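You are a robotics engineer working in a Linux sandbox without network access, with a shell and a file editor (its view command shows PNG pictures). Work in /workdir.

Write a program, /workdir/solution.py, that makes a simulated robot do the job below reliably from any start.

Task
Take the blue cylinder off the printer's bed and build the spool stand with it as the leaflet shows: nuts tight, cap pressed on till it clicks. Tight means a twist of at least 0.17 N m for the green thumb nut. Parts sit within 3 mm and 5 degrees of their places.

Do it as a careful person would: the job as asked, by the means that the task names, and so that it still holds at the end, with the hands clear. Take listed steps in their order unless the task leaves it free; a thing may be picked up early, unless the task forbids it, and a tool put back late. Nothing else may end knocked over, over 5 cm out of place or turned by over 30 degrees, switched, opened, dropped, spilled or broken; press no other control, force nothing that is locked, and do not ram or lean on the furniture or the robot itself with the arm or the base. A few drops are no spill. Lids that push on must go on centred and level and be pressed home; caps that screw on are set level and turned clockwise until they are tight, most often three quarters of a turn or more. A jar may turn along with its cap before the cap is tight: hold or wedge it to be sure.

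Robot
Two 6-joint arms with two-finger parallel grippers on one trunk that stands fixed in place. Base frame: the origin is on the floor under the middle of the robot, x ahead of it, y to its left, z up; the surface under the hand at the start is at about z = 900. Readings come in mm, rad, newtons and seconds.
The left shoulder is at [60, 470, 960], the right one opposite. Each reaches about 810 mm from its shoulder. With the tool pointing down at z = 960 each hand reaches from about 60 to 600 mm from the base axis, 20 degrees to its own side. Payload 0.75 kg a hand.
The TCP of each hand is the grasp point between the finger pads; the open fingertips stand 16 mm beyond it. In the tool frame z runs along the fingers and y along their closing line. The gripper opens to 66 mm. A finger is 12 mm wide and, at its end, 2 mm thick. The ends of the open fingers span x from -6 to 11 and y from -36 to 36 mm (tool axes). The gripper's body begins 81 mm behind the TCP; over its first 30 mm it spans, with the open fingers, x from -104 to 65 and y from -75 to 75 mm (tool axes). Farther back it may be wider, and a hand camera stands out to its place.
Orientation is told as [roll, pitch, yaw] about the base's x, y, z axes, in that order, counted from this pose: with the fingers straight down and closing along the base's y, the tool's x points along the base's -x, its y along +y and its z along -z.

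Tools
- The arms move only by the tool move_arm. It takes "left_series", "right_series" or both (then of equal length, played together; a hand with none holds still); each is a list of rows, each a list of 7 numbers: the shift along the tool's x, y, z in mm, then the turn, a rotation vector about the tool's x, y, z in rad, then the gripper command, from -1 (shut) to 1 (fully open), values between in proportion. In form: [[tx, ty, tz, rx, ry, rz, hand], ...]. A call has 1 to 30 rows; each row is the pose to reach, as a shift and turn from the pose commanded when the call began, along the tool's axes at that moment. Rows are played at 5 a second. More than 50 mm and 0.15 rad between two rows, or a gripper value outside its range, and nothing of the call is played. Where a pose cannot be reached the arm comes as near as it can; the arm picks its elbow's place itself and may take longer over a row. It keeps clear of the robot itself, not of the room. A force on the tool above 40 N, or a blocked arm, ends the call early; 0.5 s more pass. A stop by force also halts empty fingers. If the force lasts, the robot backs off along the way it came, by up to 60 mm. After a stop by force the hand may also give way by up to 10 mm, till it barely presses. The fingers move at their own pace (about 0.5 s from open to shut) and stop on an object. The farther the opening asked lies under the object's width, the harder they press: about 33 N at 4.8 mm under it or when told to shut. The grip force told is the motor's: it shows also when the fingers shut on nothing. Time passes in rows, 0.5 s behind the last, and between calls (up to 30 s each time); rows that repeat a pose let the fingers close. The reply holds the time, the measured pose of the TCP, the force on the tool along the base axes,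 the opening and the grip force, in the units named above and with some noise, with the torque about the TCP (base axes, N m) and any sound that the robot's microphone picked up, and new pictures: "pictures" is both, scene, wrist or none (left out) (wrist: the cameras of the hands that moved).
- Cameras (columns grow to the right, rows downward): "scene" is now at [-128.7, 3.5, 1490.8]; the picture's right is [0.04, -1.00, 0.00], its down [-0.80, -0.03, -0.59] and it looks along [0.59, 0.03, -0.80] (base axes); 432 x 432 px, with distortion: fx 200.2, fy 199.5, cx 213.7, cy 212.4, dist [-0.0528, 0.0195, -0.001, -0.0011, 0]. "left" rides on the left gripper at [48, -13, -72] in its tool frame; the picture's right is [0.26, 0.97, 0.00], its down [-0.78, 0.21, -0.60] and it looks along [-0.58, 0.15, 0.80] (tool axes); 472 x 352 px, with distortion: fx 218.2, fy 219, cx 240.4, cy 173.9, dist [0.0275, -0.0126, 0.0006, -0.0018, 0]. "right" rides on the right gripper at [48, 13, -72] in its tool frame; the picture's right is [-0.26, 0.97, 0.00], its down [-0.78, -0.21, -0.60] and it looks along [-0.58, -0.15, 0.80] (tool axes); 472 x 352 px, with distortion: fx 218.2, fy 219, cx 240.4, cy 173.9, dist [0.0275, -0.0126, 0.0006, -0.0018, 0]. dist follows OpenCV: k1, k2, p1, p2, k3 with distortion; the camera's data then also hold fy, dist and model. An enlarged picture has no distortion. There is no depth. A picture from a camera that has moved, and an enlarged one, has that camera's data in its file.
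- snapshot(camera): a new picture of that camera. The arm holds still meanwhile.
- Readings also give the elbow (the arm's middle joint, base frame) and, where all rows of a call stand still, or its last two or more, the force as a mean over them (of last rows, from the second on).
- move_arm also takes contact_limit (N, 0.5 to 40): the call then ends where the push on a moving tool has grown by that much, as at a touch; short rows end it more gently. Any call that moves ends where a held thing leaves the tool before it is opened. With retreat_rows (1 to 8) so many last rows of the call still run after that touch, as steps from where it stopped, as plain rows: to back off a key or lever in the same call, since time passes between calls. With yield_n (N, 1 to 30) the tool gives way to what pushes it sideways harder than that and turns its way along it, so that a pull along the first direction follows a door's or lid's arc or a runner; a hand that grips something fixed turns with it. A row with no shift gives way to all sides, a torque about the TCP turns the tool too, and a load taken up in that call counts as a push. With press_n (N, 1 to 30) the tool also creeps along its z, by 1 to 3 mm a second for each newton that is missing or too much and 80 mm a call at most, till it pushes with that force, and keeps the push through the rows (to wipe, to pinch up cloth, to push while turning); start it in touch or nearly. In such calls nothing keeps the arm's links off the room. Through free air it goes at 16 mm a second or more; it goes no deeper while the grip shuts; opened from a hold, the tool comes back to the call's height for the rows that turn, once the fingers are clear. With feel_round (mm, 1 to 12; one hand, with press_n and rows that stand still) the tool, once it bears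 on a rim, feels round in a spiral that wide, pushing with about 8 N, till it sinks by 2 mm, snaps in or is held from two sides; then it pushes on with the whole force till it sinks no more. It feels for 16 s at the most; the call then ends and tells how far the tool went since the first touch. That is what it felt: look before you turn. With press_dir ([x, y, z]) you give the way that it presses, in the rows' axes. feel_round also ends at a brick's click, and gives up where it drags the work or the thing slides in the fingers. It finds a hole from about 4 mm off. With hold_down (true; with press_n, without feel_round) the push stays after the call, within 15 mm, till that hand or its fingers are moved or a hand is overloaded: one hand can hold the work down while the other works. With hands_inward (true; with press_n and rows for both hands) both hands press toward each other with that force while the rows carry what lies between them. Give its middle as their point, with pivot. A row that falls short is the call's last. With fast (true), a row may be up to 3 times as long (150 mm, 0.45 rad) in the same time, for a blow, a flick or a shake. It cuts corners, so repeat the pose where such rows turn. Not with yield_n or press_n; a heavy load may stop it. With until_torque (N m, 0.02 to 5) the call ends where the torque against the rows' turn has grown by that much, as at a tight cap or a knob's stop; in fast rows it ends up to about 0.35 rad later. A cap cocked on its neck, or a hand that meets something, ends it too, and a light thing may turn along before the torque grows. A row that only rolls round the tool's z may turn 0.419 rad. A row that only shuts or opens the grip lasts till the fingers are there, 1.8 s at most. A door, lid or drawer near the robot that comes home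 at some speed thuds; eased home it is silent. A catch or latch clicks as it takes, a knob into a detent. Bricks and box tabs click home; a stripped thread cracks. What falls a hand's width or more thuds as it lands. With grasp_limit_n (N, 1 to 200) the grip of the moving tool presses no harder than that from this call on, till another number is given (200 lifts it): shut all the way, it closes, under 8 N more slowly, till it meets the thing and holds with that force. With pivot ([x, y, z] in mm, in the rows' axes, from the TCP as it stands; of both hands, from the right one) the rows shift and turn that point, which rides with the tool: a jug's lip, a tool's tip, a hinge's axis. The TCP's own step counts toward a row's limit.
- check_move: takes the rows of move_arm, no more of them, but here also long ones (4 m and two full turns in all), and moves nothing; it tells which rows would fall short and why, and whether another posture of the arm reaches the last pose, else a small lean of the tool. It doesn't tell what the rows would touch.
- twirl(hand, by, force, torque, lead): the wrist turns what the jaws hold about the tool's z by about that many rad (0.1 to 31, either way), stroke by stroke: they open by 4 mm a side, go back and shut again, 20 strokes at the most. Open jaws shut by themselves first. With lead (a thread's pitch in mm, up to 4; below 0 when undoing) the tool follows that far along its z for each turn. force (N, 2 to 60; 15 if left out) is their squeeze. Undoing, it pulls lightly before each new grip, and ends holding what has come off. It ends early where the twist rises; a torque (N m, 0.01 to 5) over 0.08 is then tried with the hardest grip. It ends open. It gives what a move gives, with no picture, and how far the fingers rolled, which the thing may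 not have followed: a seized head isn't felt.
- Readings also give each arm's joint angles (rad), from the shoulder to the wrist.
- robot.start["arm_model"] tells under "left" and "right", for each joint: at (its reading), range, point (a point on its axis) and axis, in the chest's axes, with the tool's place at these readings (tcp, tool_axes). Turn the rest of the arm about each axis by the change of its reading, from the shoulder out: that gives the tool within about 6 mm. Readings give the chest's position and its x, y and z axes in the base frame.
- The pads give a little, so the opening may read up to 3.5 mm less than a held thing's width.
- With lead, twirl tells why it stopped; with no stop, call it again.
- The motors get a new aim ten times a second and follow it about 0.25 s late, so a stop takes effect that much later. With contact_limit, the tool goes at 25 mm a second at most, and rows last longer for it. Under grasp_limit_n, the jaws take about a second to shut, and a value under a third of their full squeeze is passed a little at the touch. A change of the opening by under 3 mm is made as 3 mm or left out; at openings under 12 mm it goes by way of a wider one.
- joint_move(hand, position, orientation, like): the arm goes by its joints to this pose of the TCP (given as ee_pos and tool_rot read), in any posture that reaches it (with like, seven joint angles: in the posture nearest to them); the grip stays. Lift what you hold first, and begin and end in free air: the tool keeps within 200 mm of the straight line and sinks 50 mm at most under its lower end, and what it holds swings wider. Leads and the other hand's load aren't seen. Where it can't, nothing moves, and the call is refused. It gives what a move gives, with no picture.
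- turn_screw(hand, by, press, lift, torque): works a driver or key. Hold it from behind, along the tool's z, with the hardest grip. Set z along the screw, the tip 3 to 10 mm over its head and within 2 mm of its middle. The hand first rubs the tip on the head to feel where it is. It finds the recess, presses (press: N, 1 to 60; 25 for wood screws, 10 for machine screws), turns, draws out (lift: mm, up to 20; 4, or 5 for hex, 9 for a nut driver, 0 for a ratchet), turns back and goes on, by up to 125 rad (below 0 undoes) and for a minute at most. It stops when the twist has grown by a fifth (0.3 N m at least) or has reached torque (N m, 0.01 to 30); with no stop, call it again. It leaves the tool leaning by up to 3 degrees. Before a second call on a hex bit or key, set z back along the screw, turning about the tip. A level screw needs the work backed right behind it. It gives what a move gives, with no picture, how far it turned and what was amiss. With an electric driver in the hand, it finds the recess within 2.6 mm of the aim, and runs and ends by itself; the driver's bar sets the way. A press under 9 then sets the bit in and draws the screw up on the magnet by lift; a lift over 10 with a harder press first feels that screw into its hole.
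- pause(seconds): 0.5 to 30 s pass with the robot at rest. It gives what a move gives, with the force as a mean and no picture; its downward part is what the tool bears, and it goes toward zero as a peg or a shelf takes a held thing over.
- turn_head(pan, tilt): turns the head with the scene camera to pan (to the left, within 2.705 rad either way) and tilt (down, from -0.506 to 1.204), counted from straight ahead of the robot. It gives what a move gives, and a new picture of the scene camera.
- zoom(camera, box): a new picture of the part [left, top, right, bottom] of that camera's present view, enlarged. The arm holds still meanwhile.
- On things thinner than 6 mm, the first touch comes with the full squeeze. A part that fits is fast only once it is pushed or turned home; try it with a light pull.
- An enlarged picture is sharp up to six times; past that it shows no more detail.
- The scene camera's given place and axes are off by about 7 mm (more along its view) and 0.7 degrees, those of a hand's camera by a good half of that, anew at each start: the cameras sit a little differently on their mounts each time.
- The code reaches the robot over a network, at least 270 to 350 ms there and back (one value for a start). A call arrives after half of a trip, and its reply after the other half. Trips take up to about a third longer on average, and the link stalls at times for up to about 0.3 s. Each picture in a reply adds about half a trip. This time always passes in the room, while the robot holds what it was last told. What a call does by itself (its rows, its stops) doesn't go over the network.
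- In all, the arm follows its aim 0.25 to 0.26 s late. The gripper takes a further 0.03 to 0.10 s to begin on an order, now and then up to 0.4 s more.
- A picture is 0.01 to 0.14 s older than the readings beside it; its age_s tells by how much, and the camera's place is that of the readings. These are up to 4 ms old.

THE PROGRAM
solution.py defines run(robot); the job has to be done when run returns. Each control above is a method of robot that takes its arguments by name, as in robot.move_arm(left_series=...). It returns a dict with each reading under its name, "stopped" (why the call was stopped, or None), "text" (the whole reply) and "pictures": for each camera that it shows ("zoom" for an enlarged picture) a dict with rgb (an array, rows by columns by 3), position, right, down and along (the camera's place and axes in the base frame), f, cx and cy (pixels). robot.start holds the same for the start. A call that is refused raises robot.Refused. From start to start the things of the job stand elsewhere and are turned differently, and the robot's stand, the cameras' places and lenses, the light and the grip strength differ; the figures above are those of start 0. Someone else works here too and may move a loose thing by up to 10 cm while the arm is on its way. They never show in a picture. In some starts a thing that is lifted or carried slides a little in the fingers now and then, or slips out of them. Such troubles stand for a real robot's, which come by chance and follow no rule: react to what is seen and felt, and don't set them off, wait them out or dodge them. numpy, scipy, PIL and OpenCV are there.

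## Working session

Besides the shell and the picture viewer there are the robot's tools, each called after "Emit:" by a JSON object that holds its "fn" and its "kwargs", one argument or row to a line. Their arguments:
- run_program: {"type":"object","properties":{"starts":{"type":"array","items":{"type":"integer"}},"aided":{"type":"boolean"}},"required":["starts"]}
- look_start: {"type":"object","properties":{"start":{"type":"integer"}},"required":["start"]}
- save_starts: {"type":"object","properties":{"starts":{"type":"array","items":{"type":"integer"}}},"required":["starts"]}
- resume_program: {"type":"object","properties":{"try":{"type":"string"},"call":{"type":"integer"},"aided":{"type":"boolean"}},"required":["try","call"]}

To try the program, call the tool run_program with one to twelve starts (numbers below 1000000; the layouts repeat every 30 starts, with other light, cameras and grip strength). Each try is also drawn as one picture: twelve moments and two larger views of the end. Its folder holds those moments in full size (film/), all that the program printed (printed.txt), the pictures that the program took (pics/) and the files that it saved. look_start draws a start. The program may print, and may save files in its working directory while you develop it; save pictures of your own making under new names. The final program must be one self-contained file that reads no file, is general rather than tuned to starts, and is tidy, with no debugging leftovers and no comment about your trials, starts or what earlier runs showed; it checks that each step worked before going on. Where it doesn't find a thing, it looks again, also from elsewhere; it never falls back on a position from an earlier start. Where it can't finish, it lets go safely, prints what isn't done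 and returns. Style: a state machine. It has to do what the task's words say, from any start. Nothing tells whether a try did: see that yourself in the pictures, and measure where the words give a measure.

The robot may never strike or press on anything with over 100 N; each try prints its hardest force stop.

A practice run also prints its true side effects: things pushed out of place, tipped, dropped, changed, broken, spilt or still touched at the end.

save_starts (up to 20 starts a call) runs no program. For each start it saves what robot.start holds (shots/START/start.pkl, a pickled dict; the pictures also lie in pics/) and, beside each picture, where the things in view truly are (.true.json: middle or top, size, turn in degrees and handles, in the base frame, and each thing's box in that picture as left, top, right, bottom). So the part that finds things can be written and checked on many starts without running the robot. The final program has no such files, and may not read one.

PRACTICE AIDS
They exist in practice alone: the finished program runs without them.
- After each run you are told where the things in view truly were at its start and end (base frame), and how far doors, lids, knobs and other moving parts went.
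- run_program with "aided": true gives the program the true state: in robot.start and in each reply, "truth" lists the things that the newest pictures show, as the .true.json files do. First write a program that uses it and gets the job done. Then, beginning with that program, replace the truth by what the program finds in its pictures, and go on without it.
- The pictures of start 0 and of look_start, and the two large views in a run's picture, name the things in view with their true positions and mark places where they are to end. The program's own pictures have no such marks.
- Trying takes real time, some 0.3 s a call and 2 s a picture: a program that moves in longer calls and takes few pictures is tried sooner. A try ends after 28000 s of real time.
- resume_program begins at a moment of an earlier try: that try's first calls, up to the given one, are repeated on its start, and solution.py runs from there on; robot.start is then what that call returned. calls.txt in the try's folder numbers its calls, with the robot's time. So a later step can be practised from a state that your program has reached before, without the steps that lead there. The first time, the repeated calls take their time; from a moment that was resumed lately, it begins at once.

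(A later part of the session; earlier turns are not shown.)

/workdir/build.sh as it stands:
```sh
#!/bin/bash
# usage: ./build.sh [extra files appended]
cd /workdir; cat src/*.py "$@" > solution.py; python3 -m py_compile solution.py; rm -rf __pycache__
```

```bash
cd /workdir && grep -n "SETBACK" -B10 -A40 runs/029_start101/trace.txt | cut -c1-200 | head -90; grep -h "TEXT" runs/029_*/trace.txt | cut -c16-120 | sort | uniq -c | sort -rn | head -20
```

```text
578- 298  748.5 STATE take platter on the shaft left platter cost2.6 lean0.40 h42 hd10 sw0.00 real1256
579- 299  755.7   go l [ 407.3  259.  1000.9] miss[-0.2 -0.4 -0.6] dq[ 0  2 -1 -3  1  3] F[-7  6 -4] Tz-0.06 o65.4
580- 300  755.7   see l platter ok q0.94 s0.83 c10 e[ 1.6 -3.9 -0. ] tilt0/0
581- 300  755.7   see l platter ok q0.94 s0.83 c10 e[ 1.6 -3.9 -0. ] tilt0/0
582- 301  758.4   go l [423.8 262.7 961.7] miss[-0.5 -0.1  0.7] dq[ 0 -1 -2 -4  4  8] F[ 1 -2  5] Tz0.08 o65.4
583- 302  758.4   see l platter ok q0.88 s0.80 c11 e[ 1.8 -4.2 -0. ] tilt0/0
584- 302  758.4   see l platter ok q0.86 s0.80 c11 e[ 1.8 -4.2 -0. ] tilt0/0
585- 303  760.6   go l [432.3 264.5 941.7] miss[ 0.7 -0.4 -0. ] dq[ 1  4 -6 -5  5  7] F[ 1 -2  5] Tz0.13 o65.4
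586- 304  762.1   grip l 0 -> 48.5 31.9
587- 305  764.6    TEXT stopped in row 5 (left hand): the held thing left the tool
588: 305  764.6 SETBACK the left arm: stopped in row 5 (left hand): the held thing left the tool; the commanded pose is now the measured one
589- 305  764.6 STATE recover platter on the shaft  real1272
590- 306  765.9   grip l 10.0 -> 9.9 0.0
591- 307  768.0   go l [ 414.9  258.6 1022.8] miss[ 0.8  0.3 -1.1] dq[ 1  7 -5  0  6  8] F[ 0  1 -6] Tz-0.06 o9.9
592- 308  773.6   go l [ -74.1  176.9 1092.5] miss[ 0.5 -2.6 -2. ] dq[10  8 -1 -8 -4  2] F[-2 -3  2] Tz0.02 o9.9
593- 310  776.2   go r [ 264.5 -660.5 1116.7] miss[-0.5 -0.3 -1.4] dq[ 1  1  4 -5 -1  2] F[ 7 -6  6] Tz0.01 o37.8
594- 311  777.4 STATE choose platter on the shaft  real1282
595- 311  777.4 STATE search platter on the shaft  real1282
596- 314  777.4   see s platter ok q0.98 s0.92 c25 e[ 3.1 -2.2 -2.1] tilt1/0
597- 315  777.4   see s platter ok q0.94 s0.92 c28 e[ 3.1 -2.3 -2.3] tilt1/0
598- 315  777.4 STATE choose platter on the shaft  real1291
599- 315  777.4 STATE take platter on the shaft left platter cost2.6 lean0.40 h42 hd10 sw0.00 real1292
600- 316  788.4   go l [ 406.6  258.  1002.3] miss[-0.5 -1.5  2.6] dq[-3 -4 -3 -1  1  3] F[ 1 -3  1] Tz0.03 o65.9
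601- 317  788.4   see l platter ok q0.93 s0.82 c10 e[ 1.6 -3.6  0.2] tilt1/0
602- 317  788.4   see l platter ok q0.93 s0.82 c10 e[ 1.6 -3.6  0.2] tilt1/0
603- 318  791.4   go l [424.1 262.2 962. ] miss[ 2.  -0.1  0.3] dq[ 5  1 -2 -3 -7  7] F[ 2 -2  5] Tz0.14 o65.9
604- 319  791.4   see l platter ok q0.90 s0.79 c11 e[ 1.4 -3.9  0.2] tilt1/0
605- 319  791.4   see l platter ok q0.89 s0.79 c11 e[ 1.4 -3.9  0.2] tilt1/0
606- 320  793.6   go l [432.1 263.9 941.8] miss[-0.2  0.1  0.5] dq[ 1  0 -2 -4  4  2] F[ 1 -2  4] Tz0.13 o65.9
607- 321  795.1   grip l 0 -> 48.2 31.9
608- 322  797.0   go l [432.3 264.4 976.3] miss[-0.  -0.4 -0.7] dq[ 0  3 -2 -3  1  0] F[ 0  0 -6] Tz-0.08 o48.2
609- 323  797.0   see l platter ok q0.84 s0.67 c10 e[ 1.4 -4.   0.2] tilt0/0
610- 323  797.0   see l platter ok q0.84 s0.67 c10 e[ 1.4 -4.   0.2] tilt0/0
611- 323  797.0 STATE bring platter on the shaft  real1309
612- 324  803.0   go l [ 414.3   66.9 1110.3] miss[-0.7  1.3 -0.1] dq[ 0 -3  5  1  2 -3] F[ 11 -12   7] Tz0.01 o48.2
613- 324  803.0 STATE fit platter on the shaft  real1317
614- 326  803.0   see l platter ok q0.76 s0.67 c12 e[ 0.7 -3.5 -0.1] tilt0/1
615- 326  803.0   see s platter ok q0.92 s0.42 c24 e[ 1.  -3.7  0.1] tilt1/1
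616- 326  803.0   see l platter ok q0.76 s0.67 c12 e[ 1.  -3.7  0.1] tilt1/1
617- 326  803.0   see s platter ok q0.92 s0.42 c24 e[ 1.  -3.7  0.1] tilt1/1
618- 326  803.0   see l base NO q0.03 s0.08 c13 e[ 0.5 -3.8  0.5] tilt0/0
619- 326  803.0   see s base ok q0.91 s0.61 c32 e[ 0.6 -3.8  0.5] tilt0/0
620- 326  803.0   see l clamp NO q0.00 s0.03 c0 e[ 0.4 -3.5 -0.2] tilt0/0
621- 326  803.0   see s clamp ok q0.88 s0.54 c25 e[ 0.4 -3.6 -0.2] tilt0/0
622- 326  803.0   see l bearing NO q0.00 s0.00 c0 e[-0.2 -3.9 -0.2] tilt0/0
623- 326  803.0   see s bearing ok q0.86 s0.75 c26 e[-0.3 -3.7 -0.2] tilt0/0
624- 326  803.0   see l nut a NO q0.00 s0.00 c0 e[ 0.1 -3.8  0.6] tilt1/0
625- 326  803.0   see s nut a ok q0.95 s0.84 c23 e[ 0.  -3.8  0.6] tilt2/0
626- 326  803.0   see l nut b NO q0.00 s0.00 c0 e[ 0.9 -3.8  0.8] tilt2/0
627- 326  803.0   see s nut b ok q0.97 s0.83 c26 e[ 0.9 -3.8  0.8] tilt3/0
628- 326  803.0   see l cylinder NO q0.00 s0.00 c0 e[ 0.  -3.9  0.4] tilt0/0
     12 TEXT heard: snap
      1 TEXT stopped in row 5 (left hand): the held thing left the tool
```

```bash
cd /workdir && ./build.sh && python3 dev/lint.py; awk 'length>120' solution.py | wc -l; grep -c "DEV TAIL" solution.py; grep -n "open(\|truth\|pickle" solution.py; head -45 solution.py; cp solution.py /tmp/solution_030.py
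```

```text
attr? self SIGHT_STEPS 487
0
0
"""Builds the spool stand: cylinder, clamp, two nuts, bearing, platter, cap.

The outlines of the parts are fitted to the pictures, and one Kalman filter turns the fits into
the places of the parts together with the errors of the joints and cameras. A state machine plans,
makes and checks one step of the leaflet after the other. Lengths are in mm, angles in rad.
"""
import copy
import itertools
import re
from dataclasses import dataclass, field

import cv2
import numpy as np
from scipy.spatial.distance import cdist
from scipy.spatial.transform import Rotation

TABLE_Z, BENCH_EDGE = 900.0, 245.0
SIDES, OTHER = ("left", "right"), {"left": "right", "right": "left"}
UP = np.array([0.0, 0.0, 1.0])


class Setback(Exception):
    """A step did not work out, and the state machine has to take stock."""


# ---------------------------------------------------------------- poses

def frame(place=(0, 0, 0), axes=None):
    pose = np.eye(4)
    pose[:3, 3] = place
    if axes is not None:
        pose[:3, :3] = axes
    return pose


def turned(x=0.0, y=0.0, z=0.0):
    """The pose that is turned by this rotation vector."""
    return frame(axes=cv2.Rodrigues(np.array([x, y, z], float))[0])


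def raised(pose, height):
    return frame(UP * height) @ pose


def inverse(pose):
```

Emit:
{"fn": "run_program", "kwargs": {
  "starts": [112,113,114,115,116,117,118,119,120,121,122,123]
}}

```text
start 112: the program ran to its end; ended at 867 s after 395 calls; force stops 0; side effects: none; picture: runs/030_start112/film.png
truly, at the start (base frame, mm): spool stand base middle [436.0, 44.0, 931.0], turned -68.0 degrees; blue cylinder middle [721.0, -255.0, 1061.0], turned -100.0 degrees; cone clamp middle [519.0, -262.0, 925.0], turned -20.0 degrees; platter bearing middle [385.0, -113.0, 906.0], turned 135.0 degrees; spool platter middle [458.0, 215.0, 926.0], turned -90.0 degrees; green thumb nut middle [403.0, 319.0, 907.0], turned 106.0 degrees; green thumb nut middle [486.0, -117.0, 907.0], turned -147.0 degrees; end cap middle [305.0, 241.0, 910.0], turned 106.0 degrees; open glue pot middle [570.0, 35.0, 909.0], turned -90.0 degrees; foam glue dabber middle [615.0, -25.0, 925.0]; cable chain middle [705.0, -213.0, 1229.0], slid to 0.0 (shut 0.0, open 52.0); sponge middle [635.0, 145.0, 916.0]; sanding block middle [605.0, 290.0, 915.0], turned -32.0 degrees
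truly, at the end (base frame, mm): spool stand base middle [437.0, 44.0, 931.0], turned -68.0 degrees; blue cylinder middle [437.0, 44.0, 982.0], turned -70.0 degrees; cone clamp middle [437.0, 44.0, 939.0], turned 111.0 degrees; platter bearing middle [437.0, 44.0, 970.0], turned 139.0 degrees; spool platter middle [437.0, 44.0, 1002.0], turned -95.0 degrees; green thumb nut middle [414.0, 101.0, 953.0], turned -54.0 degrees; green thumb nut middle [460.0, -14.0, 953.0], turned -168.0 degrees; end cap middle [437.0, 44.0, 1046.0], turned 101.0 degrees; support scrap middle [546.0, -629.0, 905.0], turned 30.0 degrees; memory stick middle [600.0, -658.0, 930.0], turned -90.0 degrees; memory stick middle [600.0, -692.0, 930.0], turned -90.0 degrees; stick rack middle [600.0, -675.0, 907.0], turned -90.0 degrees; printer purge button middle [669.0, -585.0, 1052.0], slid to -0.0 (shut 0.0, open 2.0); printer stop button middle [669.0, -585.0, 1024.0], slid to -0.0 (shut 0.0, open 2.0); printer heat button middle [669.0, -553.0, 1052.0], slid to -0.0 (shut 0.0, open 2.0); printer bed out button middle [669.0, -553.0, 1024.0], slid to -0.0 (shut 0.0, open 2.0)
truly, parts that move: cable chain slides from 0 (shut) to 52 (open) mm: 0 at the start, 0 to 0 on the way, 0 at the end; printer unload button slides from 0 (shut) to 2 (open) mm: -0 at the start, -0 to -0 on the way, -0 at the end; printer purge button slides from 0 (shut) to 2 (open) mm: -0 at the start, -0 to -0 on the way, -0 at the end; printer stop button slides from 0 (shut) to 2 (open) mm: -0 at the start, -0 to -0 on the way, -0 at the end; printer heat button slides from 0 (shut) to 2 (open) mm: -0 at the start, -0 to -0 on the way, -0 at the end; printer bed out button slides from 0 (shut) to 2 (open) mm: -0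 at the start, -0 to -0 on the way, -0 at the end; laptop lid turns from 0 (shut) to 135 (open) degrees: 123 at the start, 123 to 123 on the way, 123 at the end; print bed slides from 0 (shut) to 150 (open) mm: 150 at the start, 150 to 150 on the way, 150 at the end
first nut tight: it turns no further, and the wrist felt 0.39 N m
second nut tight: it turns no further, and the wrist felt 0.29 N m
platter on the shaft: the left arm: stopped in row 5 (left hand): the held thing left the tool; the commanded pose is now the measured one
platter on the shaft: the left arm: stopped in row 5 (left hand): the held thing left the tool; the commanded pose is now the measured one
cap pressed on: it has clicked and gone down by 1.1 mm
The spool stand is built.

start 113: the program ran to its end; ended at 816 s after 358 calls; force stops 0; side effects: none; picture: runs/030_start113/film.png
truly, at the start (base frame, mm): spool stand base middle [408.0, 35.0, 931.0], turned 69.0 degrees; blue cylinder middle [769.0, -221.0, 1061.0], turned 125.0 degrees; cone clamp middle [508.0, -277.0, 925.0], turned 39.0 degrees; platter bearing middle [448.0, -126.0, 906.0], turned -53.0 degrees; spool platter middle [425.0, 223.0, 926.0], turned 156.0 degrees; green thumb nut middle [288.0, 187.0, 907.0], turned -16.0 degrees; green thumb nut middle [341.0, -130.0, 907.0], turned 176.0 degrees; end cap middle [534.0, 100.0, 910.0], turned 96.0 degrees; open glue pot middle [570.0, 35.0, 909.0], turned -90.0 degrees; foam glue dabber middle [615.0, -25.0, 925.0]; sponge middle [635.0, 145.0, 916.0]; sanding block middle [605.0, 290.0, 915.0], turned -32.0 degrees; cable chain middle [705.0, -213.0, 1229.0], slid to 0.0 (shut 0.0, open 52.0)
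truly, at the end (base frame, mm): spool stand base middle [407.0, 35.0, 931.0], turned 69.0 degrees; blue cylinder middle [407.0, 35.0, 982.0], turned 135.0 degrees; cone clamp middle [407.0, 35.0, 939.0], turned 69.0 degrees; spool platter middle [408.0, 35.0, 1002.0], turned 140.0 degrees; green thumb nut middle [429.0, 93.0, 953.0], turned -53.0 degrees; green thumb nut middle [384.0, -23.0, 953.0], turned 133.0 degrees; end cap middle [407.0, 35.0, 1046.0], turned 81.0 degrees; memory stick middle [600.0, -658.0, 930.0], turned -90.0 degrees; memory stick middle [600.0, -692.0, 930.0], turned -90.0 degrees; stick rack middle [600.0, -675.0, 907.0], turned -90.0 degrees; printer purge button middle [669.0, -585.0, 1052.0], slid to -0.0 (shut 0.0, open 2.0); printer stop button middle [669.0, -585.0, 1024.0], slid to -0.0 (shut 0.0, open 2.0); printer heat button middle [669.0, -553.0, 1052.0], slid to -0.0 (shut 0.0, open 2.0); printer bed out button middle [669.0, -553.0, 1024.0], slid to -0.0 (shut 0.0, open 2.0)
truly, parts that move: cable chain slides from 0 (shut) to 52 (open) mm: 0 at the start, 0 to 0 on the way, 0 at the end; printer purge button slides from 0 (shut) to 2 (open) mm: -0 at the start, -0 to -0 on the way, -0 at the end; printer stop button slides from 0 (shut) to 2 (open) mm: -0 at the start, -0 to -0 on the way, -0 at the end; printer heat button slides from 0 (shut) to 2 (open) mm: -0 at the start, -0 to -0 on the way, -0 at the end; printer bed out button slides from 0 (shut) to 2 (open) mm: -0 at the start, -0 to -0 on the way, -0 at the end; printer print button slides from 0 (shut) to 2 (open) mm: -0 at the start, -0 to -0 on the way, -0 at the end; printer load button slides from 0 (shut) to 2 (open) mm: -0 at the start, -0 to -0 on the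 way, -0 at the end; laptop lid turns from 0 (shut) to 135 (open) degrees: 123 at the start, 123 to 123 on the way, 123 at the end
first nut tight: it turns no further, and the wrist felt 0.22 N m
second nut tight: it turns no further, and the wrist felt 0.35 N m
cap pressed on: it has clicked and gone down by 1.6 mm
The spool stand is built.

start 114: the program ran to its end; ended at 970 s after 436 calls; force stops 0; side effects: none; picture: runs/030_start114/film.png
truly, at the start (base frame, mm): spool stand base middle [480.0, 28.0, 931.0], turned -96.0 degrees; blue cylinder middle [823.0, -331.0, 1061.0], turned -84.0 degrees; cone clamp middle [522.0, -169.0, 925.0], turned 163.0 degrees; platter bearing middle [477.0, -303.0, 906.0], turned -2.0 degrees; spool platter middle [519.0, 227.0, 926.0], turned 93.0 degrees; green thumb nut middle [354.0, -89.0, 907.0], turned 6.0 degrees; green thumb nut middle [358.0, 110.0, 907.0], turned -70.0 degrees; end cap middle [418.0, 211.0, 910.0], turned -96.0 degrees; spool stand leaflet middle [450.0, 520.0, 1033.0], turned -90.0 degrees; open glue pot middle [620.0, -15.0, 909.0], turned -90.0 degrees; sanding block middle [655.0, 240.0, 915.0], turned -32.0 degrees; foam glue dabber middle [665.0, -75.0, 925.0]
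truly, at the end (base frame, mm): spool stand base middle [476.0, 27.0, 931.0], turned -97.0 degrees; blue cylinder middle [476.0, 28.0, 982.0], turned -52.0 degrees; cone clamp middle [477.0, 28.0, 939.0], turned -97.0 degrees; spool platter middle [476.0, 28.0, 1002.0], turned 31.0 degrees; green thumb nut middle [469.0, -34.0, 953.0], turned -31.0 degrees; green thumb nut middle [484.0, 89.0, 953.0], turned -89.0 degrees; end cap middle [476.0, 28.0, 1046.0], turned -123.0 degrees; support scrap middle [596.0, -679.0, 905.0], turned 30.0 degrees; memory stick middle [650.0, -708.0, 930.0], turned -90.0 degrees; memory stick middle [650.0, -742.0, 930.0], turned -90.0 degrees; stick rack middle [650.0, -725.0, 907.0], turned -90.0 degrees
truly, parts that move: laptop lid turns from 0 (shut) to 135 (open) degrees: 123 at the start, 123 to 123 on the way, 123 at the end; cable chain slides from 0 (shut) to 52 (open) mm: 0 at the start, 0 to 0 on the way, 0 at the end; print bed slides from 0 (shut) to 150 (open) mm: 150 at the start, 150 to 150 on the way, 150 at the end; printer gantry slides from 0 (shut) to 162 (open) mm: 0 at the start, 0 to 0 on the way, 0 at the end; print head slides from 0 (shut) to 100 (open) mm: 0 at the start, 0 to 0 on the way, 0 at the end; printer print button slides from 0 (shut) to 2 (open) mm: -0 at the start, -0 to -0 on the way, -0 at the end; printer home button slides from 0 (shut) to 2 (open) mm: -0 at the start, -0 to -0 on the way, -0 at the end; printer unload button slides from 0 (shut) to 2 (open) mm: -0 at the start, -0 to -0 on the way, -0 at the end
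first nut tight: it turns no further, and the wrist felt 0.07 N m
second nut tight: it turns no further, and the wrist felt 0.16 N m
bearing on the shaft: the right arm: stopped in row 9 (right hand): the held thing left the tool; the commanded pose is now the measured one
bearing on the shaft: the right arm: stopped in row 5 (right hand): the held thing left the tool; the commanded pose is now the measured one
cap pressed on: it has clicked and gone down by 1.5 mm
The spool stand is built.

start 115: the program ran to its end; ended at 867 s after 397 calls; force stops 0; side effects: none; picture: runs/030_start115/film.png
truly, at the start (base frame, mm): spool stand base middle [426.0, -109.0, 931.0], turned -93.0 degrees; blue cylinder middle [778.0, -386.0, 1061.0], turned 86.0 degrees; cone clamp middle [497.0, -395.0, 925.0], turned -129.0 degrees; platter bearing middle [554.0, -249.0, 906.0], turned 17.0 degrees; spool platter middle [518.0, 119.0, 926.0], turned 92.0 degrees; green thumb nut middle [390.0, 124.0, 907.0], turned 8.0 degrees; green thumb nut middle [364.0, -277.0, 907.0], turned 29.0 degrees; end cap middle [547.0, -103.0, 910.0], turned 136.0 degrees; spool stand leaflet middle [449.0, 407.0, 1033.0], turned -91.0 degrees; printed base plate middle [680.0, 300.0, 909.0], turned -86.0 degrees; foam glue dabber middle [665.0, -175.0, 925.0]; open glue pot middle [620.0, -115.0, 909.0], turned -90.0 degrees; cable chain middle [755.0, -363.0, 1229.0], slid to 0.0 (shut 0.0, open 52.0)
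truly, at the end (base frame, mm): spool stand base middle [423.0, -110.0, 931.0], turned -93.0 degrees; blue cylinder middle [424.0, -111.0, 982.0], turned 111.0 degrees; cone clamp middle [424.0, -110.0, 939.0], turned -93.0 degrees; spool platter middle [424.0, -111.0, 1002.0], turned 2.0 degrees; green thumb nut middle [426.0, -48.0, 953.0], turned -39.0 degrees; green thumb nut middle [420.0, -172.0, 953.0], turned -1.0 degrees; end cap middle [424.0, -111.0, 1046.0], turned 91.0 degrees; support scrap middle [596.0, -779.0, 905.0], turned 30.0 degrees
truly, parts that move: cable chain slides from 0 (shut) to 52 (open) mm: 0 at the start, 0 to 0 on the way, 0 at the end; laptop lid turns from 0 (shut) to 135 (open) degrees: 123 at the start, 123 to 123 on the way, 123 at the end; print bed slides from 0 (shut) to 150 (open) mm: 150 at the start, 150 to 150 on the way, 150 at the end; printer gantry slides from 0 (shut) to 162 (open) mm: 0 at the start, 0 to 0 on the way, 0 at the end; print head slides from 0 (shut) to 100 (open) mm: 0 at the start, 0 to 0 on the way, 0 at the end; printer print button slides from 0 (shut) to 2 (open) mm: -0 at the start, -0 to -0 on the way, -0 at the end; printer home button slides from 0 (shut) to 2 (open) mm: -0 at the start, -0 to -0 on the way, -0 at the end; printer unload button slides from 0 (shut) to 2 (open) mm: -0 at the start, -0 to -0 on the way, -0 at the end
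first nut tight: it turns no further, and the wrist felt 0.33 N m
second nut tight: the part is no longer where it was
second nut tight: it turns no further, and the wrist felt 0.29 N m
cap pressed on: it has clicked and gone down by 1.3 mm
The spool stand is built.

start 116: the program ran to its end; ended at 845 s after 371 calls; force stops 0; side effects: none; picture: runs/030_start116/film.png
truly, at the start (base frame, mm): spool stand base middle [446.0, -10.0, 931.0], turned -82.0 degrees; blue cylinder middle [748.0, -281.0, 1061.0], turned -111.0 degrees; cone clamp middle [539.0, -276.0, 925.0], turned -47.0 degrees; platter bearing middle [300.0, -38.0, 906.0], turned 126.0 degrees; spool platter middle [435.0, 270.0, 926.0], turned -75.0 degrees; green thumb nut middle [366.0, 133.0, 907.0], turned 30.0 degrees; green thumb nut middle [343.0, -203.0, 907.0], turned -91.0 degrees; end cap middle [325.0, 227.0, 910.0], turned -18.0 degrees; open glue pot middle [570.0, 35.0, 909.0], turned -90.0 degrees; foam glue dabber middle [615.0, -25.0, 925.0]; sponge middle [635.0, 145.0, 916.0]; sanding block middle [605.0, 290.0, 915.0], turned -32.0 degrees
truly, at the end (base frame, mm): spool stand base middle [446.0, -11.0, 931.0], turned -84.0 degrees; blue cylinder middle [446.0, -11.0, 982.0], turned -77.0 degrees; cone clamp middle [446.0, -11.0, 939.0], turned 96.0 degrees; platter bearing middle [446.0, -11.0, 970.0], turned 139.0 degrees; spool platter middle [446.0, -11.0, 1002.0], turned 152.0 degrees; green thumb nut middle [439.0, 50.0, 953.0], turned -6.0 degrees; green thumb nut middle [453.0, -73.0, 953.0], turned -124.0 degrees; end cap middle [446.0, -11.0, 1046.0], turned -26.0 degrees; support scrap middle [546.0, -629.0, 905.0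], turned 30.0 degrees; memory stick middle [600.0, -658.0, 930.0], turned -90.0 degrees; memory stick middle [600.0, -692.0, 930.0], turned -90.0 degrees; stick rack middle [600.0, -675.0, 907.0], turned -90.0 degrees; printer purge button middle [669.0, -585.0, 1052.0], slid to -0.0 (shut 0.0, open 2.0); printer stop button middle [669.0, -585.0, 1024.0], slid to -0.0 (shut 0.0, open 2.0); printer heat button middle [669.0, -553.0, 1052.0], slid to -0.0 (shut 0.0, open 2.0); printer bed out button middle [669.0, -553.0, 1024.0], slid to -0.0 (shut 0.0, open 2.0)
truly, parts that move: printer purge button slides from 0 (shut) to 2 (open) mm: -0 at the start, -0 to -0 on the way, -0 at the end; printer stop button slides from 0 (shut) to 2 (open) mm: -0 at the start, -0 to -0 on the way, -0 at the end; printer heat button slides from 0 (shut) to 2 (open) mm: -0 at the start, -0 to -0 on the way, -0 at the end; printer bed out button slides from 0 (shut) to 2 (open) mm: -0 at the start, -0 to -0 on the way, -0 at the end; laptop lid turns from 0 (shut) to 135 (open) degrees: 123 at the start, 123 to 123 on the way, 123 at the end; cable chain slides from 0 (shut) to 52 (open) mm: 0 at the start, 0 to 0 on the way, 0 at the end; print bed slides from 0 (shut) to 150 (open) mm: 150 at the start, 150 to 150 on the way, 150 at the end; printer gantry slides from 0 (shut) to 162 (open) mm: 0 at the start, 0 to 0 on the way, 0 at the end
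first nut tight: it turns no further, and the wrist felt 0.35 N m
second nut tight: it turns no further, and the wrist felt 0.30 N m
cap pressed on: it has clicked and gone down by 1.4 mm
The spool stand is built.

start 117: the program ran to its end; ended at 868 s after 385 calls; force stops 0; side effects: none; picture: runs/030_start117/film.png
truly, at the start (base frame, mm): spool stand base middle [490.0, 112.0, 931.0], turned -94.0 degrees; blue cylinder middle [744.0, -233.0, 1061.0], turned -70.0 degrees; cone clamp middle [530.0, -101.0, 925.0], turned -30.0 degrees; platter bearing middle [362.0, 17.0, 906.0], turned -85.0 degrees; spool platter middle [499.0, 289.0, 926.0], turned 5.0 degrees; green thumb nut middle [395.0, 175.0, 907.0], turned 143.0 degrees; green thumb nut middle [494.0, -230.0, 907.0], turned 175.0 degrees; end cap middle [370.0, 269.0, 910.0], turned 171.0 degrees; open glue pot middle [620.0, 35.0, 909.0], turned -90.0 degrees
truly, at the end (base frame, mm): spool stand base middle [490.0, 110.0, 931.0], turned -93.0 degrees; blue cylinder middle [490.0, 110.0, 982.0], turned -43.0 degrees; cone clamp middle [490.0, 111.0, 939.0], turned -93.0 degrees; platter bearing middle [490.0, 110.0, 970.0], turned -68.0 degrees; spool platter middle [490.0, 110.0, 1002.0], turned -65.0 degrees; green thumb nut middle [493.0, 172.0, 953.0], turned 113.0 degrees; green thumb nut middle [487.0, 48.0, 953.0], turned 155.0 degrees; end cap middle [490.0, 110.0, 1046.0], turned 162.0 degrees; memory stick middle [650.0, -658.0, 930.0], turned -90.0 degrees; memory stick middle [650.0, -692.0, 930.0], turned -90.0 degrees; stick rack middle [650.0, -675.0, 907.0], turned -90.0 degrees
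truly, parts that move: laptop lid turns from 0 (shut) to 135 (open) degrees: 123 at the start, 123 to 123 on the way, 123 at the end; top bench drawer unit drawer slides from 0 (shut) to 445 (open) mm: 0 at the start, 0 to 0 on the way, 0 at the end; cable chain slides from 0 (shut) to 52 (open) mm: 0 at the start, 0 to 0 on the way, 0 at the end; print bed slides from 0 (shut) to 150 (open) mm: 150 at the start, 150 to 150 on the way, 150 at the end; printer gantry slides from 0 (shut) to 162 (open) mm: 0 at the start, 0 to 0 on the way, 0 at the end; print head slides from 0 (shut) to 100 (open) mm: 0 at the start, 0 to 0 on the way, 0 at the end; parts scale tare button slides from 0 (shut) to 2 (open) mm: -0 at the start, -0 to -0 on the way, -0 at the end
first nut tight: it turns no further, and the wrist felt 0.27 N m
second nut tight: it turns no further, and the wrist felt 0.38 N m
cap pressed on: it has clicked and gone down by 1.6 mm
The spool stand is built.

start 118: the program ran to its end; ended at 1054 s after 451 calls; force stops 0; side effects: none; picture: runs/030_start118/film.png
truly, at the start (base frame, mm): spool stand base middle [426.0, 67.0, 931.0], turned 102.0 degrees; blue cylinder middle [783.0, -220.0, 1061.0], turned 108.0 degrees; cone clamp middle [504.0, -232.0, 925.0], turned 72.0 degrees; platter bearing middle [280.0, 88.0, 906.0], turned 98.0 degrees; spool platter middle [450.0, 243.0, 926.0], turned -100.0 degrees; green thumb nut middle [327.0, 221.0, 907.0], turned 71.0 degrees; green thumb nut middle [371.0, -116.0, 907.0], turned -49.0 degrees; end cap middle [434.0, -106.0, 910.0], turned 57.0 degrees; open glue pot middle [570.0, 35.0, 909.0], turned -90.0 degrees; foam glue dabber middle [615.0, -25.0, 925.0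]; sponge middle [635.0, 145.0, 916.0]; sanding block middle [605.0, 290.0, 915.0], turned -32.0 degrees
truly, at the end (base frame, mm): spool stand base middle [425.0, 66.0, 931.0], turned 102.0 degrees; blue cylinder middle [425.0, 67.0, 982.0], turned 157.0 degrees; cone clamp middle [425.0, 66.0, 939.0], turned 102.0 degrees; platter bearing middle [425.0, 67.0, 970.0], turned 110.0 degrees; spool platter middle [425.0, 67.0, 1002.0], turned -151.0 degrees; green thumb nut middle [412.0, 127.0, 953.0], turned 33.0 degrees; green thumb nut middle [438.0, 6.0, 953.0], turned -86.0 degrees; end cap middle [425.0, 67.0, 1046.0], turned 68.0 degrees; support scrap middle [546.0, -629.0, 905.0], turned 30.0 degrees; memory stick middle [600.0, -658.0, 930.0], turned -90.0 degrees; memory stick middle [600.0, -692.0, 930.0], turned -90.0 degrees; stick rack middle [600.0, -675.0, 907.0], turned -90.0 degrees; printer purge button middle [669.0, -585.0, 1052.0], slid to -0.0 (shut 0.0, open 2.0); printer stop button middle [669.0, -585.0, 1024.0], slid to -0.0 (shut 0.0, open 2.0); printer heat button middle [669.0, -553.0, 1052.0], slid to -0.0 (shut 0.0, open 2.0); printer bed out button middle [669.0, -553.0, 1024.0], slid to -0.0 (shut 0.0, open 2.0)
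truly, parts that move: printer purge button slides from 0 (shut) to 2 (open) mm: -0 at the start, -0 to -0 on the way, -0 at the end; printer stop button slides from 0 (shut) to 2 (open) mm: -0 at the start, -0 to -0 on the way, -0 at the end; printer heat button slides from 0 (shut) to 2 (open) mm: -0 at the start, -0 to -0 on the way, -0 at the end; printer bed out button slides from 0 (shut) to 2 (open) mm: -0 at the start, -0 to -0 on the way, -0 at the end; printer print button slides from 0 (shut) to 2 (open) mm: -0 at the start, -0 to -0 on the way, -0 at the end; laptop lid turns from 0 (shut) to 135 (open) degrees: 123 at the start, 123 to 123 on the way, 123 at the end; cable chain slides from 0 (shut) to 52 (open) mm: 0 at the start, 0 to 0 on the way, 0 at the end; print bed slides from 0 (shut) to 150 (open) mm: 150 at the start, 150 to 150 on the way, 150 at the end
cylinder in the ring: the part does not go onto its guide
cylinder in the ring: the part does not go onto its guide
cylinder in the ring: the part does not go onto its guide
first nut tight: it turns no further, and the wrist felt 0.30 N m
second nut tight: the part is no longer where it was
second nut tight: it turns no further, and the wrist felt 0.12 N m
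cap pressed on: it has clicked and gone down by 1.3 mm
The spool stand is built.

start 119: the program ran to its end; ended at 889 s after 404 calls; force stops 0; side effects: none; picture: runs/030_start119/film.png
truly, at the start (base frame, mm): spool stand base middle [434.0, 31.0, 931.0], turned 102.0 degrees; blue cylinder middle [749.0, -274.0, 1061.0], turned -75.0 degrees; cone clamp middle [535.0, -141.0, 925.0], turned -165.0 degrees; platter bearing middle [297.0, -100.0, 906.0], turned 102.0 degrees; spool platter middle [464.0, 215.0, 926.0], turned -85.0 degrees; green thumb nut middle [311.0, 42.0, 907.0], turned -162.0 degrees; green thumb nut middle [367.0, 257.0, 907.0], turned -147.0 degrees; end cap middle [353.0, 172.0, 910.0], turned -101.0 degrees; open glue pot middle [570.0, 35.0, 909.0], turned -90.0 degrees; spool stand leaflet middle [377.0, 544.0, 1033.0], turned -86.0 degrees; sanding block middle [605.0, 290.0, 915.0], turned -32.0 degrees; foam glue dabber middle [615.0, -25.0, 925.0]; sponge middle [635.0, 145.0, 916.0]; cable chain middle [705.0, -213.0, 1229.0], slid to 0.0 (shut 0.0, open 52.0)
truly, at the end (base frame, mm): spool stand base middle [432.0, 31.0, 931.0], turned 102.0 degrees; blue cylinder middle [432.0, 32.0, 982.0], turned -37.0 degrees; cone clamp middle [433.0, 32.0, 939.0], turned -78.0 degrees; platter bearing middle [432.0, 31.0, 970.0], turned 119.0 degrees; spool platter middle [432.0, 31.0, 1002.0], turned -109.0 degrees; green thumb nut middle [420.0, 92.0, 953.0], turned 164.0 degrees; green thumb nut middle [445.0, -30.0, 953.0], turned 161.0 degrees; end cap middle [432.0, 32.0, 1046.0], turned -98.0 degrees; memory stick middle [600.0, -658.0, 930.0], turned -90.0 degrees; memory stick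 middle [600.0, -692.0, 930.0], turned -90.0 degrees; stick rack middle [600.0, -675.0, 907.0], turned -90.0 degrees; printer print button middle [669.0, -521.0, 1052.0], slid to -0.0 (shut 0.0, open 2.0)
truly, parts that move: cable chain slides from 0 (shut) to 52 (open) mm: 0 at the start, 0 to 0 on the way, 0 at the end; printer purge button slides from 0 (shut) to 2 (open) mm: -0 at the start, -0 to -0 on the way, -0 at the end; printer stop button slides from 0 (shut) to 2 (open) mm: -0 at the start, -0 to -0 on the way, -0 at the end; printer heat button slides from 0 (shut) to 2 (open) mm: -0 at the start, -0 to -0 on the way, -0 at the end; printer bed out button slides from 0 (shut) to 2 (open) mm: -0 at the start, -0 to -0 on the way, -0 at the end; printer print button slides from 0 (shut) to 2 (open) mm: -0 at the start, -0 to -0 on the way, -0 at the end; printer load button slides from 0 (shut) to 2 (open) mm: -0 at the start, -0 to -0 on the way, -0 at the end; printer home button slides from 0 (shut) to 2 (open) mm: -0 at the start, -0 to -0 on the way, -0 at the end
first nut tight: it turns no further, and the wrist felt 0.24 N m
second nut tight: it turns no further, and the wrist felt 0.23 N m
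platter on the shaft: the left arm: stopped in row 4 (left hand): the held thing left the tool; the commanded pose is now the measured one
platter on the shaft: the part is no longer where it was
cap pressed on: it has clicked and gone down by 1.4 mm
The spool stand is built.

start 120: the program ran to its end; ended at 809 s after 350 calls; force stops 0; side effects: none; picture: runs/030_start120/film.png
truly, at the start (base frame, mm): spool stand base middle [388.0, 3.0, 931.0], turned -102.0 degrees; blue cylinder middle [761.0, -267.0, 1061.0], turned -143.0 degrees; cone clamp middle [531.0, -149.0, 925.0], turned 101.0 degrees; platter bearing middle [367.0, -168.0, 906.0], turned 125.0 degrees; spool platter middle [464.0, 234.0, 926.0], turned 89.0 degrees; green thumb nut middle [329.0, 146.0, 907.0], turned -84.0 degrees; green thumb nut middle [280.0, -15.0, 907.0], turned -165.0 degrees; end cap middle [452.0, 143.0, 910.0], turned -169.0 degrees; open glue pot middle [570.0, -15.0, 909.0], turned -90.0 degrees; sanding block middle [605.0, 240.0, 915.0], turned -32.0 degrees; spool stand leaflet middle [378.0, 520.0, 1033.0], turned -91.0 degrees; foam glue dabber middle [615.0, -75.0, 925.0]; sponge middle [635.0, 95.0, 916.0]; printed base plate middle [630.0, 400.0, 909.0], turned -86.0 degrees
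truly, at the end (base frame, mm): spool stand base middle [387.0, 3.0, 931.0], turned -102.0 degrees; blue cylinder middle [387.0, 3.0, 982.0], turned -121.0 degrees; cone clamp middle [387.0, 3.0, 939.0], turned 78.0 degrees; spool platter middle [386.0, 3.0, 1002.0], turned 12.0 degrees; green thumb nut middle [401.0, 63.0, 953.0], turned -120.0 degrees; green thumb nut middle [374.0, -58.0, 953.0], turned 146.0 degrees; end cap middle [387.0, 3.0, 1046.0], turned 175.0 degrees; support scrap middle [546.0, -679.0, 905.0], turned 30.0 degrees; memory stick middle [600.0, -708.0, 930.0], turned -90.0 degrees; memory stick middle [600.0, -742.0, 930.0], turned -90.0 degrees; stick rack middle [600.0, -725.0, 907.0], turned -90.0 degrees; printer purge button middle [669.0, -635.0, 1052.0], slid to -0.0 (shut 0.0, open 2.0); printer heat button middle [669.0, -603.0, 1052.0], slid to -0.0 (shut 0.0, open 2.0); printer stop button middle [669.0, -635.0, 1024.0], slid to -0.0 (shut 0.0, open 2.0); printer bed out button middle [669.0, -603.0, 1024.0], slid to -0.0 (shut 0.0, open 2.0); printer print button middle [669.0, -571.0, 1052.0], slid to -0.0 (shut 0.0, open 2.0)
truly, parts that move: printer purge button slides from 0 (shut) to 2 (open) mm: -0 at the start, -0 to -0 on the way, -0 at the end; printer heat button slides from 0 (shut) to 2 (open) mm: -0 at the start, -0 to -0 on the way, -0 at the end; printer stop button slides from 0 (shut) to 2 (open) mm: -0 at the start, -0 to -0 on the way, -0 at the end; printer bed out button slides from 0 (shut) to 2 (open) mm: -0 at the start, -0 to -0 on the way, -0 at the end; printer print button slides from 0 (shut) to 2 (open) mm: -0 at the start, -0 to -0 on the way, -0 at the end; laptop lid turns from 0 (shut) to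 135 (open) degrees: 123 at the start, 123 to 123 on the way, 123 at the end; cable chain slides from 0 (shut) to 52 (open) mm: 0 at the start, 0 to 0 on the way, 0 at the end; print bed slides from 0 (shut) to 150 (open) mm: 150 at the start, 150 to 150 on the way, 150 at the end
first nut tight: it turns no further, and the wrist felt 0.40 N m
second nut tight: it turns no further, and the wrist felt 0.43 N m
cap pressed on: it has clicked and gone down by 1.4 mm
The spool stand is built.

start 121: the program ran to its end; ended at 920 s after 400 calls; force stops 0; side effects: none; picture: runs/030_start121/film.png
truly, at the start (base frame, mm): spool stand base middle [424.0, 57.0, 931.0], turned -88.0 degrees; blue cylinder middle [776.0, -209.0, 1062.0], turned -56.0 degrees; cone clamp middle [523.0, -229.0, 925.0], turned -157.0 degrees; platter bearing middle [321.0, -110.0, 906.0], turned 100.0 degrees; spool platter middle [452.0, 264.0, 926.0], turned -1.0 degrees; green thumb nut middle [283.0, 76.0, 907.0], turned 77.0 degrees; green thumb nut middle [302.0, 199.0, 907.0], turned -67.0 degrees; end cap middle [347.0, 258.0, 910.0], turned 78.0 degrees; open glue pot middle [570.0, 35.0, 909.0], turned -90.0 degrees; sanding block middle [605.0, 290.0, 915.0], turned -32.0 degrees; sponge middle [635.0, 145.0, 916.0]; foam glue dabber middle [615.0, -25.0, 925.0]; spool stand leaflet middle [412.0, 564.0, 1033.0], turned -92.0 degrees
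truly, at the end (base frame, mm): spool stand base middle [423.0, 57.0, 931.0], turned -89.0 degrees; blue cylinder middle [423.0, 57.0, 982.0], turned -21.0 degrees; cone clamp middle [423.0, 57.0, 939.0], turned -89.0 degrees; spool platter middle [423.0, 57.0, 1002.0], turned -29.0 degrees; green thumb nut middle [422.0, 118.0, 953.0], turned 57.0 degrees; green thumb nut middle [424.0, -5.0, 953.0], turned -124.0 degrees; end cap middle [423.0, 57.0, 1046.0], turned 49.0 degrees; support scrap middle [546.0, -629.0, 905.0], turned 30.0 degrees; memory stick middle [600.0, -658.0, 930.0], turned -90.0 degrees; memory stick middle [600.0, -692.0, 930.0], turned -90.0 degrees; stick rack middle [600.0, -675.0, 907.0], turned -90.0 degrees; printer purge button middle [669.0, -585.0, 1052.0], slid to -0.0 (shut 0.0, open 2.0); printer stop button middle [669.0, -585.0, 1024.0], slid to -0.0 (shut 0.0, open 2.0); printer heat button middle [669.0, -553.0, 1052.0], slid to -0.0 (shut 0.0, open 2.0); printer bed out button middle [669.0, -553.0, 1024.0], slid to -0.0 (shut 0.0, open 2.0); printer print button middle [669.0, -521.0, 1052.0], slid to -0.0 (shut 0.0, open 2.0)
truly, parts that move: printer purge button slides from 0 (shut) to 2 (open) mm: -0 at the start, -0 to -0 on the way, -0 at the end; printer stop button slides from 0 (shut) to 2 (open) mm: -0 at the start, -0 to -0 on the way, -0 at the end; printer heat button slides from 0 (shut) to 2 (open) mm: -0 at the start, -0 to -0 on the way, -0 at the end; printer bed out button slides from 0 (shut) to 2 (open) mm: -0 at the start, -0 to -0 on the way, -0 at the end; printer print button slides from 0 (shut) to 2 (open) mm: -0 at the start, -0 to -0 on the way, -0 at the end; laptop lid turns from 0 (shut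) to 135 (open) degrees: 123 at the start, 123 to 123 on the way, 123 at the end; cable chain slides from 0 (shut) to 52 (open) mm: 0 at the start, 0 to 0 on the way, 0 at the end; print bed slides from 0 (shut) to 150 (open) mm: 150 at the start, 150 to 150 on the way, 150 at the end
first nut tight: it turns no further, and the wrist felt 0.24 N m
second nut tight: it turns no further, and the wrist felt 0.26 N m
platter on the shaft: the left arm: stopped in row 5 (left hand): the held thing left the tool; the commanded pose is now the measured one
cap pressed on: it has clicked and gone down by 1.9 mm
The spool stand is built.

start 122: the program ran to its end; ended at 839 s after 358 calls; force stops 0; side effects: none; picture: runs/030_start122/film.png
truly, at the start (base frame, mm): spool stand base middle [415.0, -80.0, 931.0], turned -90.0 degrees; blue cylinder middle [737.0, -421.0, 1061.0], turned -103.0 degrees; cone clamp middle [440.0, -380.0, 925.0], turned -45.0 degrees; platter bearing middle [335.0, -230.0, 906.0], turned -141.0 degrees; spool platter middle [404.0, 116.0, 926.0], turned -126.0 degrees; green thumb nut middle [511.0, -196.0, 907.0], turned 130.0 degrees; green thumb nut middle [306.0, -133.0, 907.0], turned 103.0 degrees; end cap middle [285.0, 6.0, 910.0], turned -25.0 degrees; spool stand leaflet middle [385.0, 423.0, 1033.0], turned -91.0 degrees; printed base plate middle [630.0, 300.0, 909.0], turned -86.0 degrees; open glue pot middle [570.0, -115.0, 909.0], turned -90.0 degrees; foam glue dabber middle [615.0, -175.0, 925.0]; sanding block middle [605.0, 140.0, 915.0], turned -32.0 degrees
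truly, at the end (base frame, mm): spool stand base middle [414.0, -80.0, 931.0], turned -90.0 degrees; blue cylinder middle [414.0, -80.0, 982.0], turned -58.0 degrees; cone clamp middle [414.0, -80.0, 939.0], turned -90.0 degrees; spool platter middle [414.0, -80.0, 1002.0], turned -138.0 degrees; green thumb nut middle [414.0, -142.0, 953.0], turned 84.0 degrees; green thumb nut middle [414.0, -18.0, 953.0], turned 82.0 degrees; end cap middle [414.0, -80.0, 1046.0], turned -42.0 degrees; support scrap middle [546.0, -779.0, 905.0], turned 30.0 degrees; memory stick middle [600.0, -808.0, 930.0], turned -90.0 degrees; memory stick middle [600.0, -842.0, 930.0], turned -90.0 degrees; stick rack middle [600.0, -825.0, 907.0], turned -90.0 degrees
truly, parts that move: printer home button slides from 0 (shut) to 2 (open) mm: -0 at the start, -0 to -0 on the way, -0 at the end; printer bed out button slides from 0 (shut) to 2 (open) mm: -0 at the start, -0 to -0 on the way, -0 at the end; printer unload button slides from 0 (shut) to 2 (open) mm: -0 at the start, -0 to -0 on the way, -0 at the end; printer stop button slides from 0 (shut) to 2 (open) mm: -0 at the start, -0 to -0 on the way, -0 at the end; printer load button slides from 0 (shut) to 2 (open) mm: -0 at the start, -0 to -0 on the way, -0 at the end; printer print button slides from 0 (shut) to 2 (open) mm: -0 at the start, -0 to -0 on the way, -0 at the end; printer heat button slides from 0 (shut) to 2 (open) mm: -0 at the start, -0 to -0 on the way, -0 at the end; printer purge button slides from 0 (shut) to 2 (open) mm: -0 at the start, -0 to -0 on the way, -0 at the end
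first nut tight: it turns no further, and the wrist felt 0.32 N m
second nut tight: the part is no longer where it was
second nut tight: it turns no further, and the wrist felt 0.34 N m
cap pressed on: it has clicked and gone down by 1.3 mm
The spool stand is built.

start 123: the program ran to its end; ended at 691 s after 304 calls; force stops 1, the hardest at 61 N; side effects: blue cylinder on the floor; st base on the floor; st clamp on the floor; base plate was pushed out of place; gauge was pushed out of place; scale was pushed out of place; picture: runs/030_start123/film.png
truly, at the start (base frame, mm): spool stand base middle [416.0, -120.0, 931.0], turned 92.0 degrees; blue cylinder middle [779.0, -367.0, 1061.0], turned 32.0 degrees; cone clamp middle [536.0, -391.0, 925.0], turned -133.0 degrees; platter bearing middle [349.0, -271.0, 906.0], turned 103.0 degrees; spool platter middle [404.0, 118.0, 926.0], turned -88.0 degrees; green thumb nut middle [515.0, -226.0, 907.0], turned -45.0 degrees; green thumb nut middle [308.0, -103.0, 907.0], turned 66.0 degrees; end cap middle [501.0, 161.0, 910.0], turned 4.0 degrees; sanding block middle [605.0, 140.0, 915.0], turned -32.0 degrees; open glue pot middle [570.0, -115.0, 909.0], turned -90.0 degrees; foam glue dabber middle [615.0, -175.0, 925.0]; sponge middle [635.0, -5.0, 916.0]; spool stand leaflet middle [400.0, 420.0, 1033.0], turned -90.0 degrees; cable chain middle [705.0, -363.0, 1229.0], slid to 0.0 (shut 0.0, open 52.0)
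truly, at the end (base frame, mm): spool stand base middle [544.0, 924.0, 31.0], turned -137.0 degrees; platter bearing middle [349.0, -271.0, 906.0], turned 103.0 degrees; spool platter middle [404.0, 118.0, 926.0], turned -88.0 degrees; green thumb nut middle [498.0, 881.0, 53.0], turned -180.0 degrees; end cap middle [501.0, 161.0, 910.0], turned 4.0 degrees; support scrap middle [546.0, -779.0, 905.0], turned 30.0 degrees; memory stick middle [600.0, -808.0, 930.0], turned -90.0 degrees; printer print button middle [669.0, -671.0, 1052.0], slid to -0.0 (shut 0.0, open 2.0); printer heat button middle [669.0, -703.0, 1052.0], slid to -0.0 (shut 0.0, open 2.0); printer home button middle [669.0, -671.0, 1024.0], slid to -0.0 (shut 0.0, open 2.0); printer purge button middle [669.0, -735.0, 1052.0], slid to -0.0 (shut 0.0, open 2.0); printer stop button middle [669.0, -735.0, 1024.0], slid to -0.0 (shut 0.0, open 2.0); memory stick middle [600.0, -842.0, 930.0], turned -90.0 degrees; stick rack middle [600.0, -825.0, 907.0], turned -90.0 degrees; printer power switch middle [667.0, -678.0, 959.0], turned to 12.0 degrees (shut -12.0, open 12.0)
truly, parts that move: cable chain slides from 0 (shut) to 52 (open) mm: 0 at the start, 0 to 0 on the way, 0 at the end; printer print button slides from 0 (shut) to 2 (open) mm: -0 at the start, -0 to -0 on the way, -0 at the end; printer heat button slides from 0 (shut) to 2 (open) mm: -0 at the start, -0 to -0 on the way, -0 at the end; printer home button slides from 0 (shut) to 2 (open) mm: -0 at the start, -0 to -0 on the way, -0 at the end; printer bed out button slides from 0 (shut) to 2 (open) mm: -0 at the start, -0 to -0 on the way, -0 at the end; printer unload button slides from 0 (shut) to 2 (open) mm: -0 at the start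, -0 to -0 on the way, -0 at the end; printer stop button slides from 0 (shut) to 2 (open) mm: -0 at the start, -0 to -0 on the way, -0 at the end; printer load button slides from 0 (shut) to 2 (open) mm: -0 at the start, -0 to -0 on the way, -0 at the end
first nut tight: it turns no further, and the wrist felt 0.26 N m
second nut tight: the right arm: stopped in row 5 (right hand): the force on the tool passed its limit at 61 N (the readings are from after the stop); the commanded pose is now the measured one
second nut tight: the stand is out of sight
second nut tight: the stand is out of sight
second nut tight: the stand is out of sight
second nut tight: the stand is out of sight
second nut tight: the stand is out of sight
second nut tight: the stand is out of sight
second nut tight: the stand is out of sight
second nut tight: the stand is out of sight
second nut tight: the stand is out of sight
second nut tight: the stand is out of sight
second nut tight: the stand is out of sight
Not done: second nut tight, bearing on the shaft, platter on the shaft, cap pressed on
```

```bash
cd /workdir; ls runs/030_start123 runs/030_start123/film; ls runs/030_start123/pics | wc -l; cut -c1-220 runs/030_start123/calls.txt | sed -n 165,260p
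```

```text
runs/030_start123:
calls.txt
film
film.png
pics
printed.txt
solution.py

runs/030_start123/film:
00_0s.png
01_30s.png
02_69s.png
03_92s.png
04_123s.png
05_158s.png
06_225s.png
07_283s.png
08_354s.png
09_441s.png
10_619s.png
11_691s.png
206
165 372.3 s move_arm
166 374.6 s move_arm
167 375.0 s zoom
168 378.2 s move_arm
169 380.8 s move_arm
170 381.2 s zoom
171 384.4 s move_arm
172 386.7 s move_arm
173 387.1 s zoom
174 390.1 s move_arm
175 392.8 s move_arm
176 393.1 s zoom
177 396.3 s move_arm
178 398.6 s move_arm
179 398.9 s zoom
180 402.1 s move_arm
181 404.7 s move_arm
182 405.1 s zoom
183 408.4 s move_arm
184 410.7 s move_arm
185 411.1 s zoom
186 413.4 s move_arm
187 415.3 s move_arm
188 417.8 s move_arm
189 422.7 s move_arm
190 423.8 s joint_move
191 429.2 s move_arm
192 430.3 s joint_move
193 435.9 s move_arm
194 436.3 s zoom
195 438.6 s move_arm
196 439.0 s zoom
197 440.9 s move_arm
198 442.4 s move_arm
199 444.4 s move_arm
200 444.8 s zoom
201 447.9 s move_arm
202 448.3 s zoom
203 448.9 s zoom
204 451.4 s move_arm
205 452.8 s move_arm
206 453.2 s zoom
207 453.8 s zoom
208 456.2 s move_arm
209 457.5 s move_arm
210 458.7 s move_arm
211 460.0 s move_arm
212 462.1 s move_arm
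213 464.0 s move_arm
214 466.1 s move_arm
215 467.5 s move_arm
216 468.6 s joint_move
217 474.5 s move_arm
218 475.6 s joint_move
219 481.4 s move_arm
220 481.8 s zoom
221 482.4 s zoom
222 483.7 s zoom
223 485.3 s move_arm
224 487.4 s move_arm
225 493.2 s move_arm
226 494.3 s joint_move
227 500.1 s move_arm
228 500.5 s zoom
229 501.1 s zoom
230 503.9 s zoom
231 505.5 s move_arm
232 507.6 s move_arm
233 513.4 s move_arm
234 514.5 s joint_move
235 520.3 s move_arm
236 520.6 s zoom
237 521.2 s zoom
238 523.8 s zoom
239 525.5 s move_arm
240 527.5 s move_arm
241 533.3 s move_arm
242 534.4 s joint_move
243 540.2 s move_arm
244 540.6 s zoom
245 541.2 s zoom
246 543.8 s zoom
247 545.4 s move_arm
248 547.5 s move_arm
249 553.3 s move_arm
250 554.4 s joint_move
251 560.2 s move_arm
252 560.6 s zoom
253 561.2 s zoom
254 563.7 s zoom
255 565.3 s move_arm
256 567.4 s move_arm
257 573.2 s move_arm
258 574.3 s joint_move
259 580.1 s move_arm
260 580.5 s zoom
```

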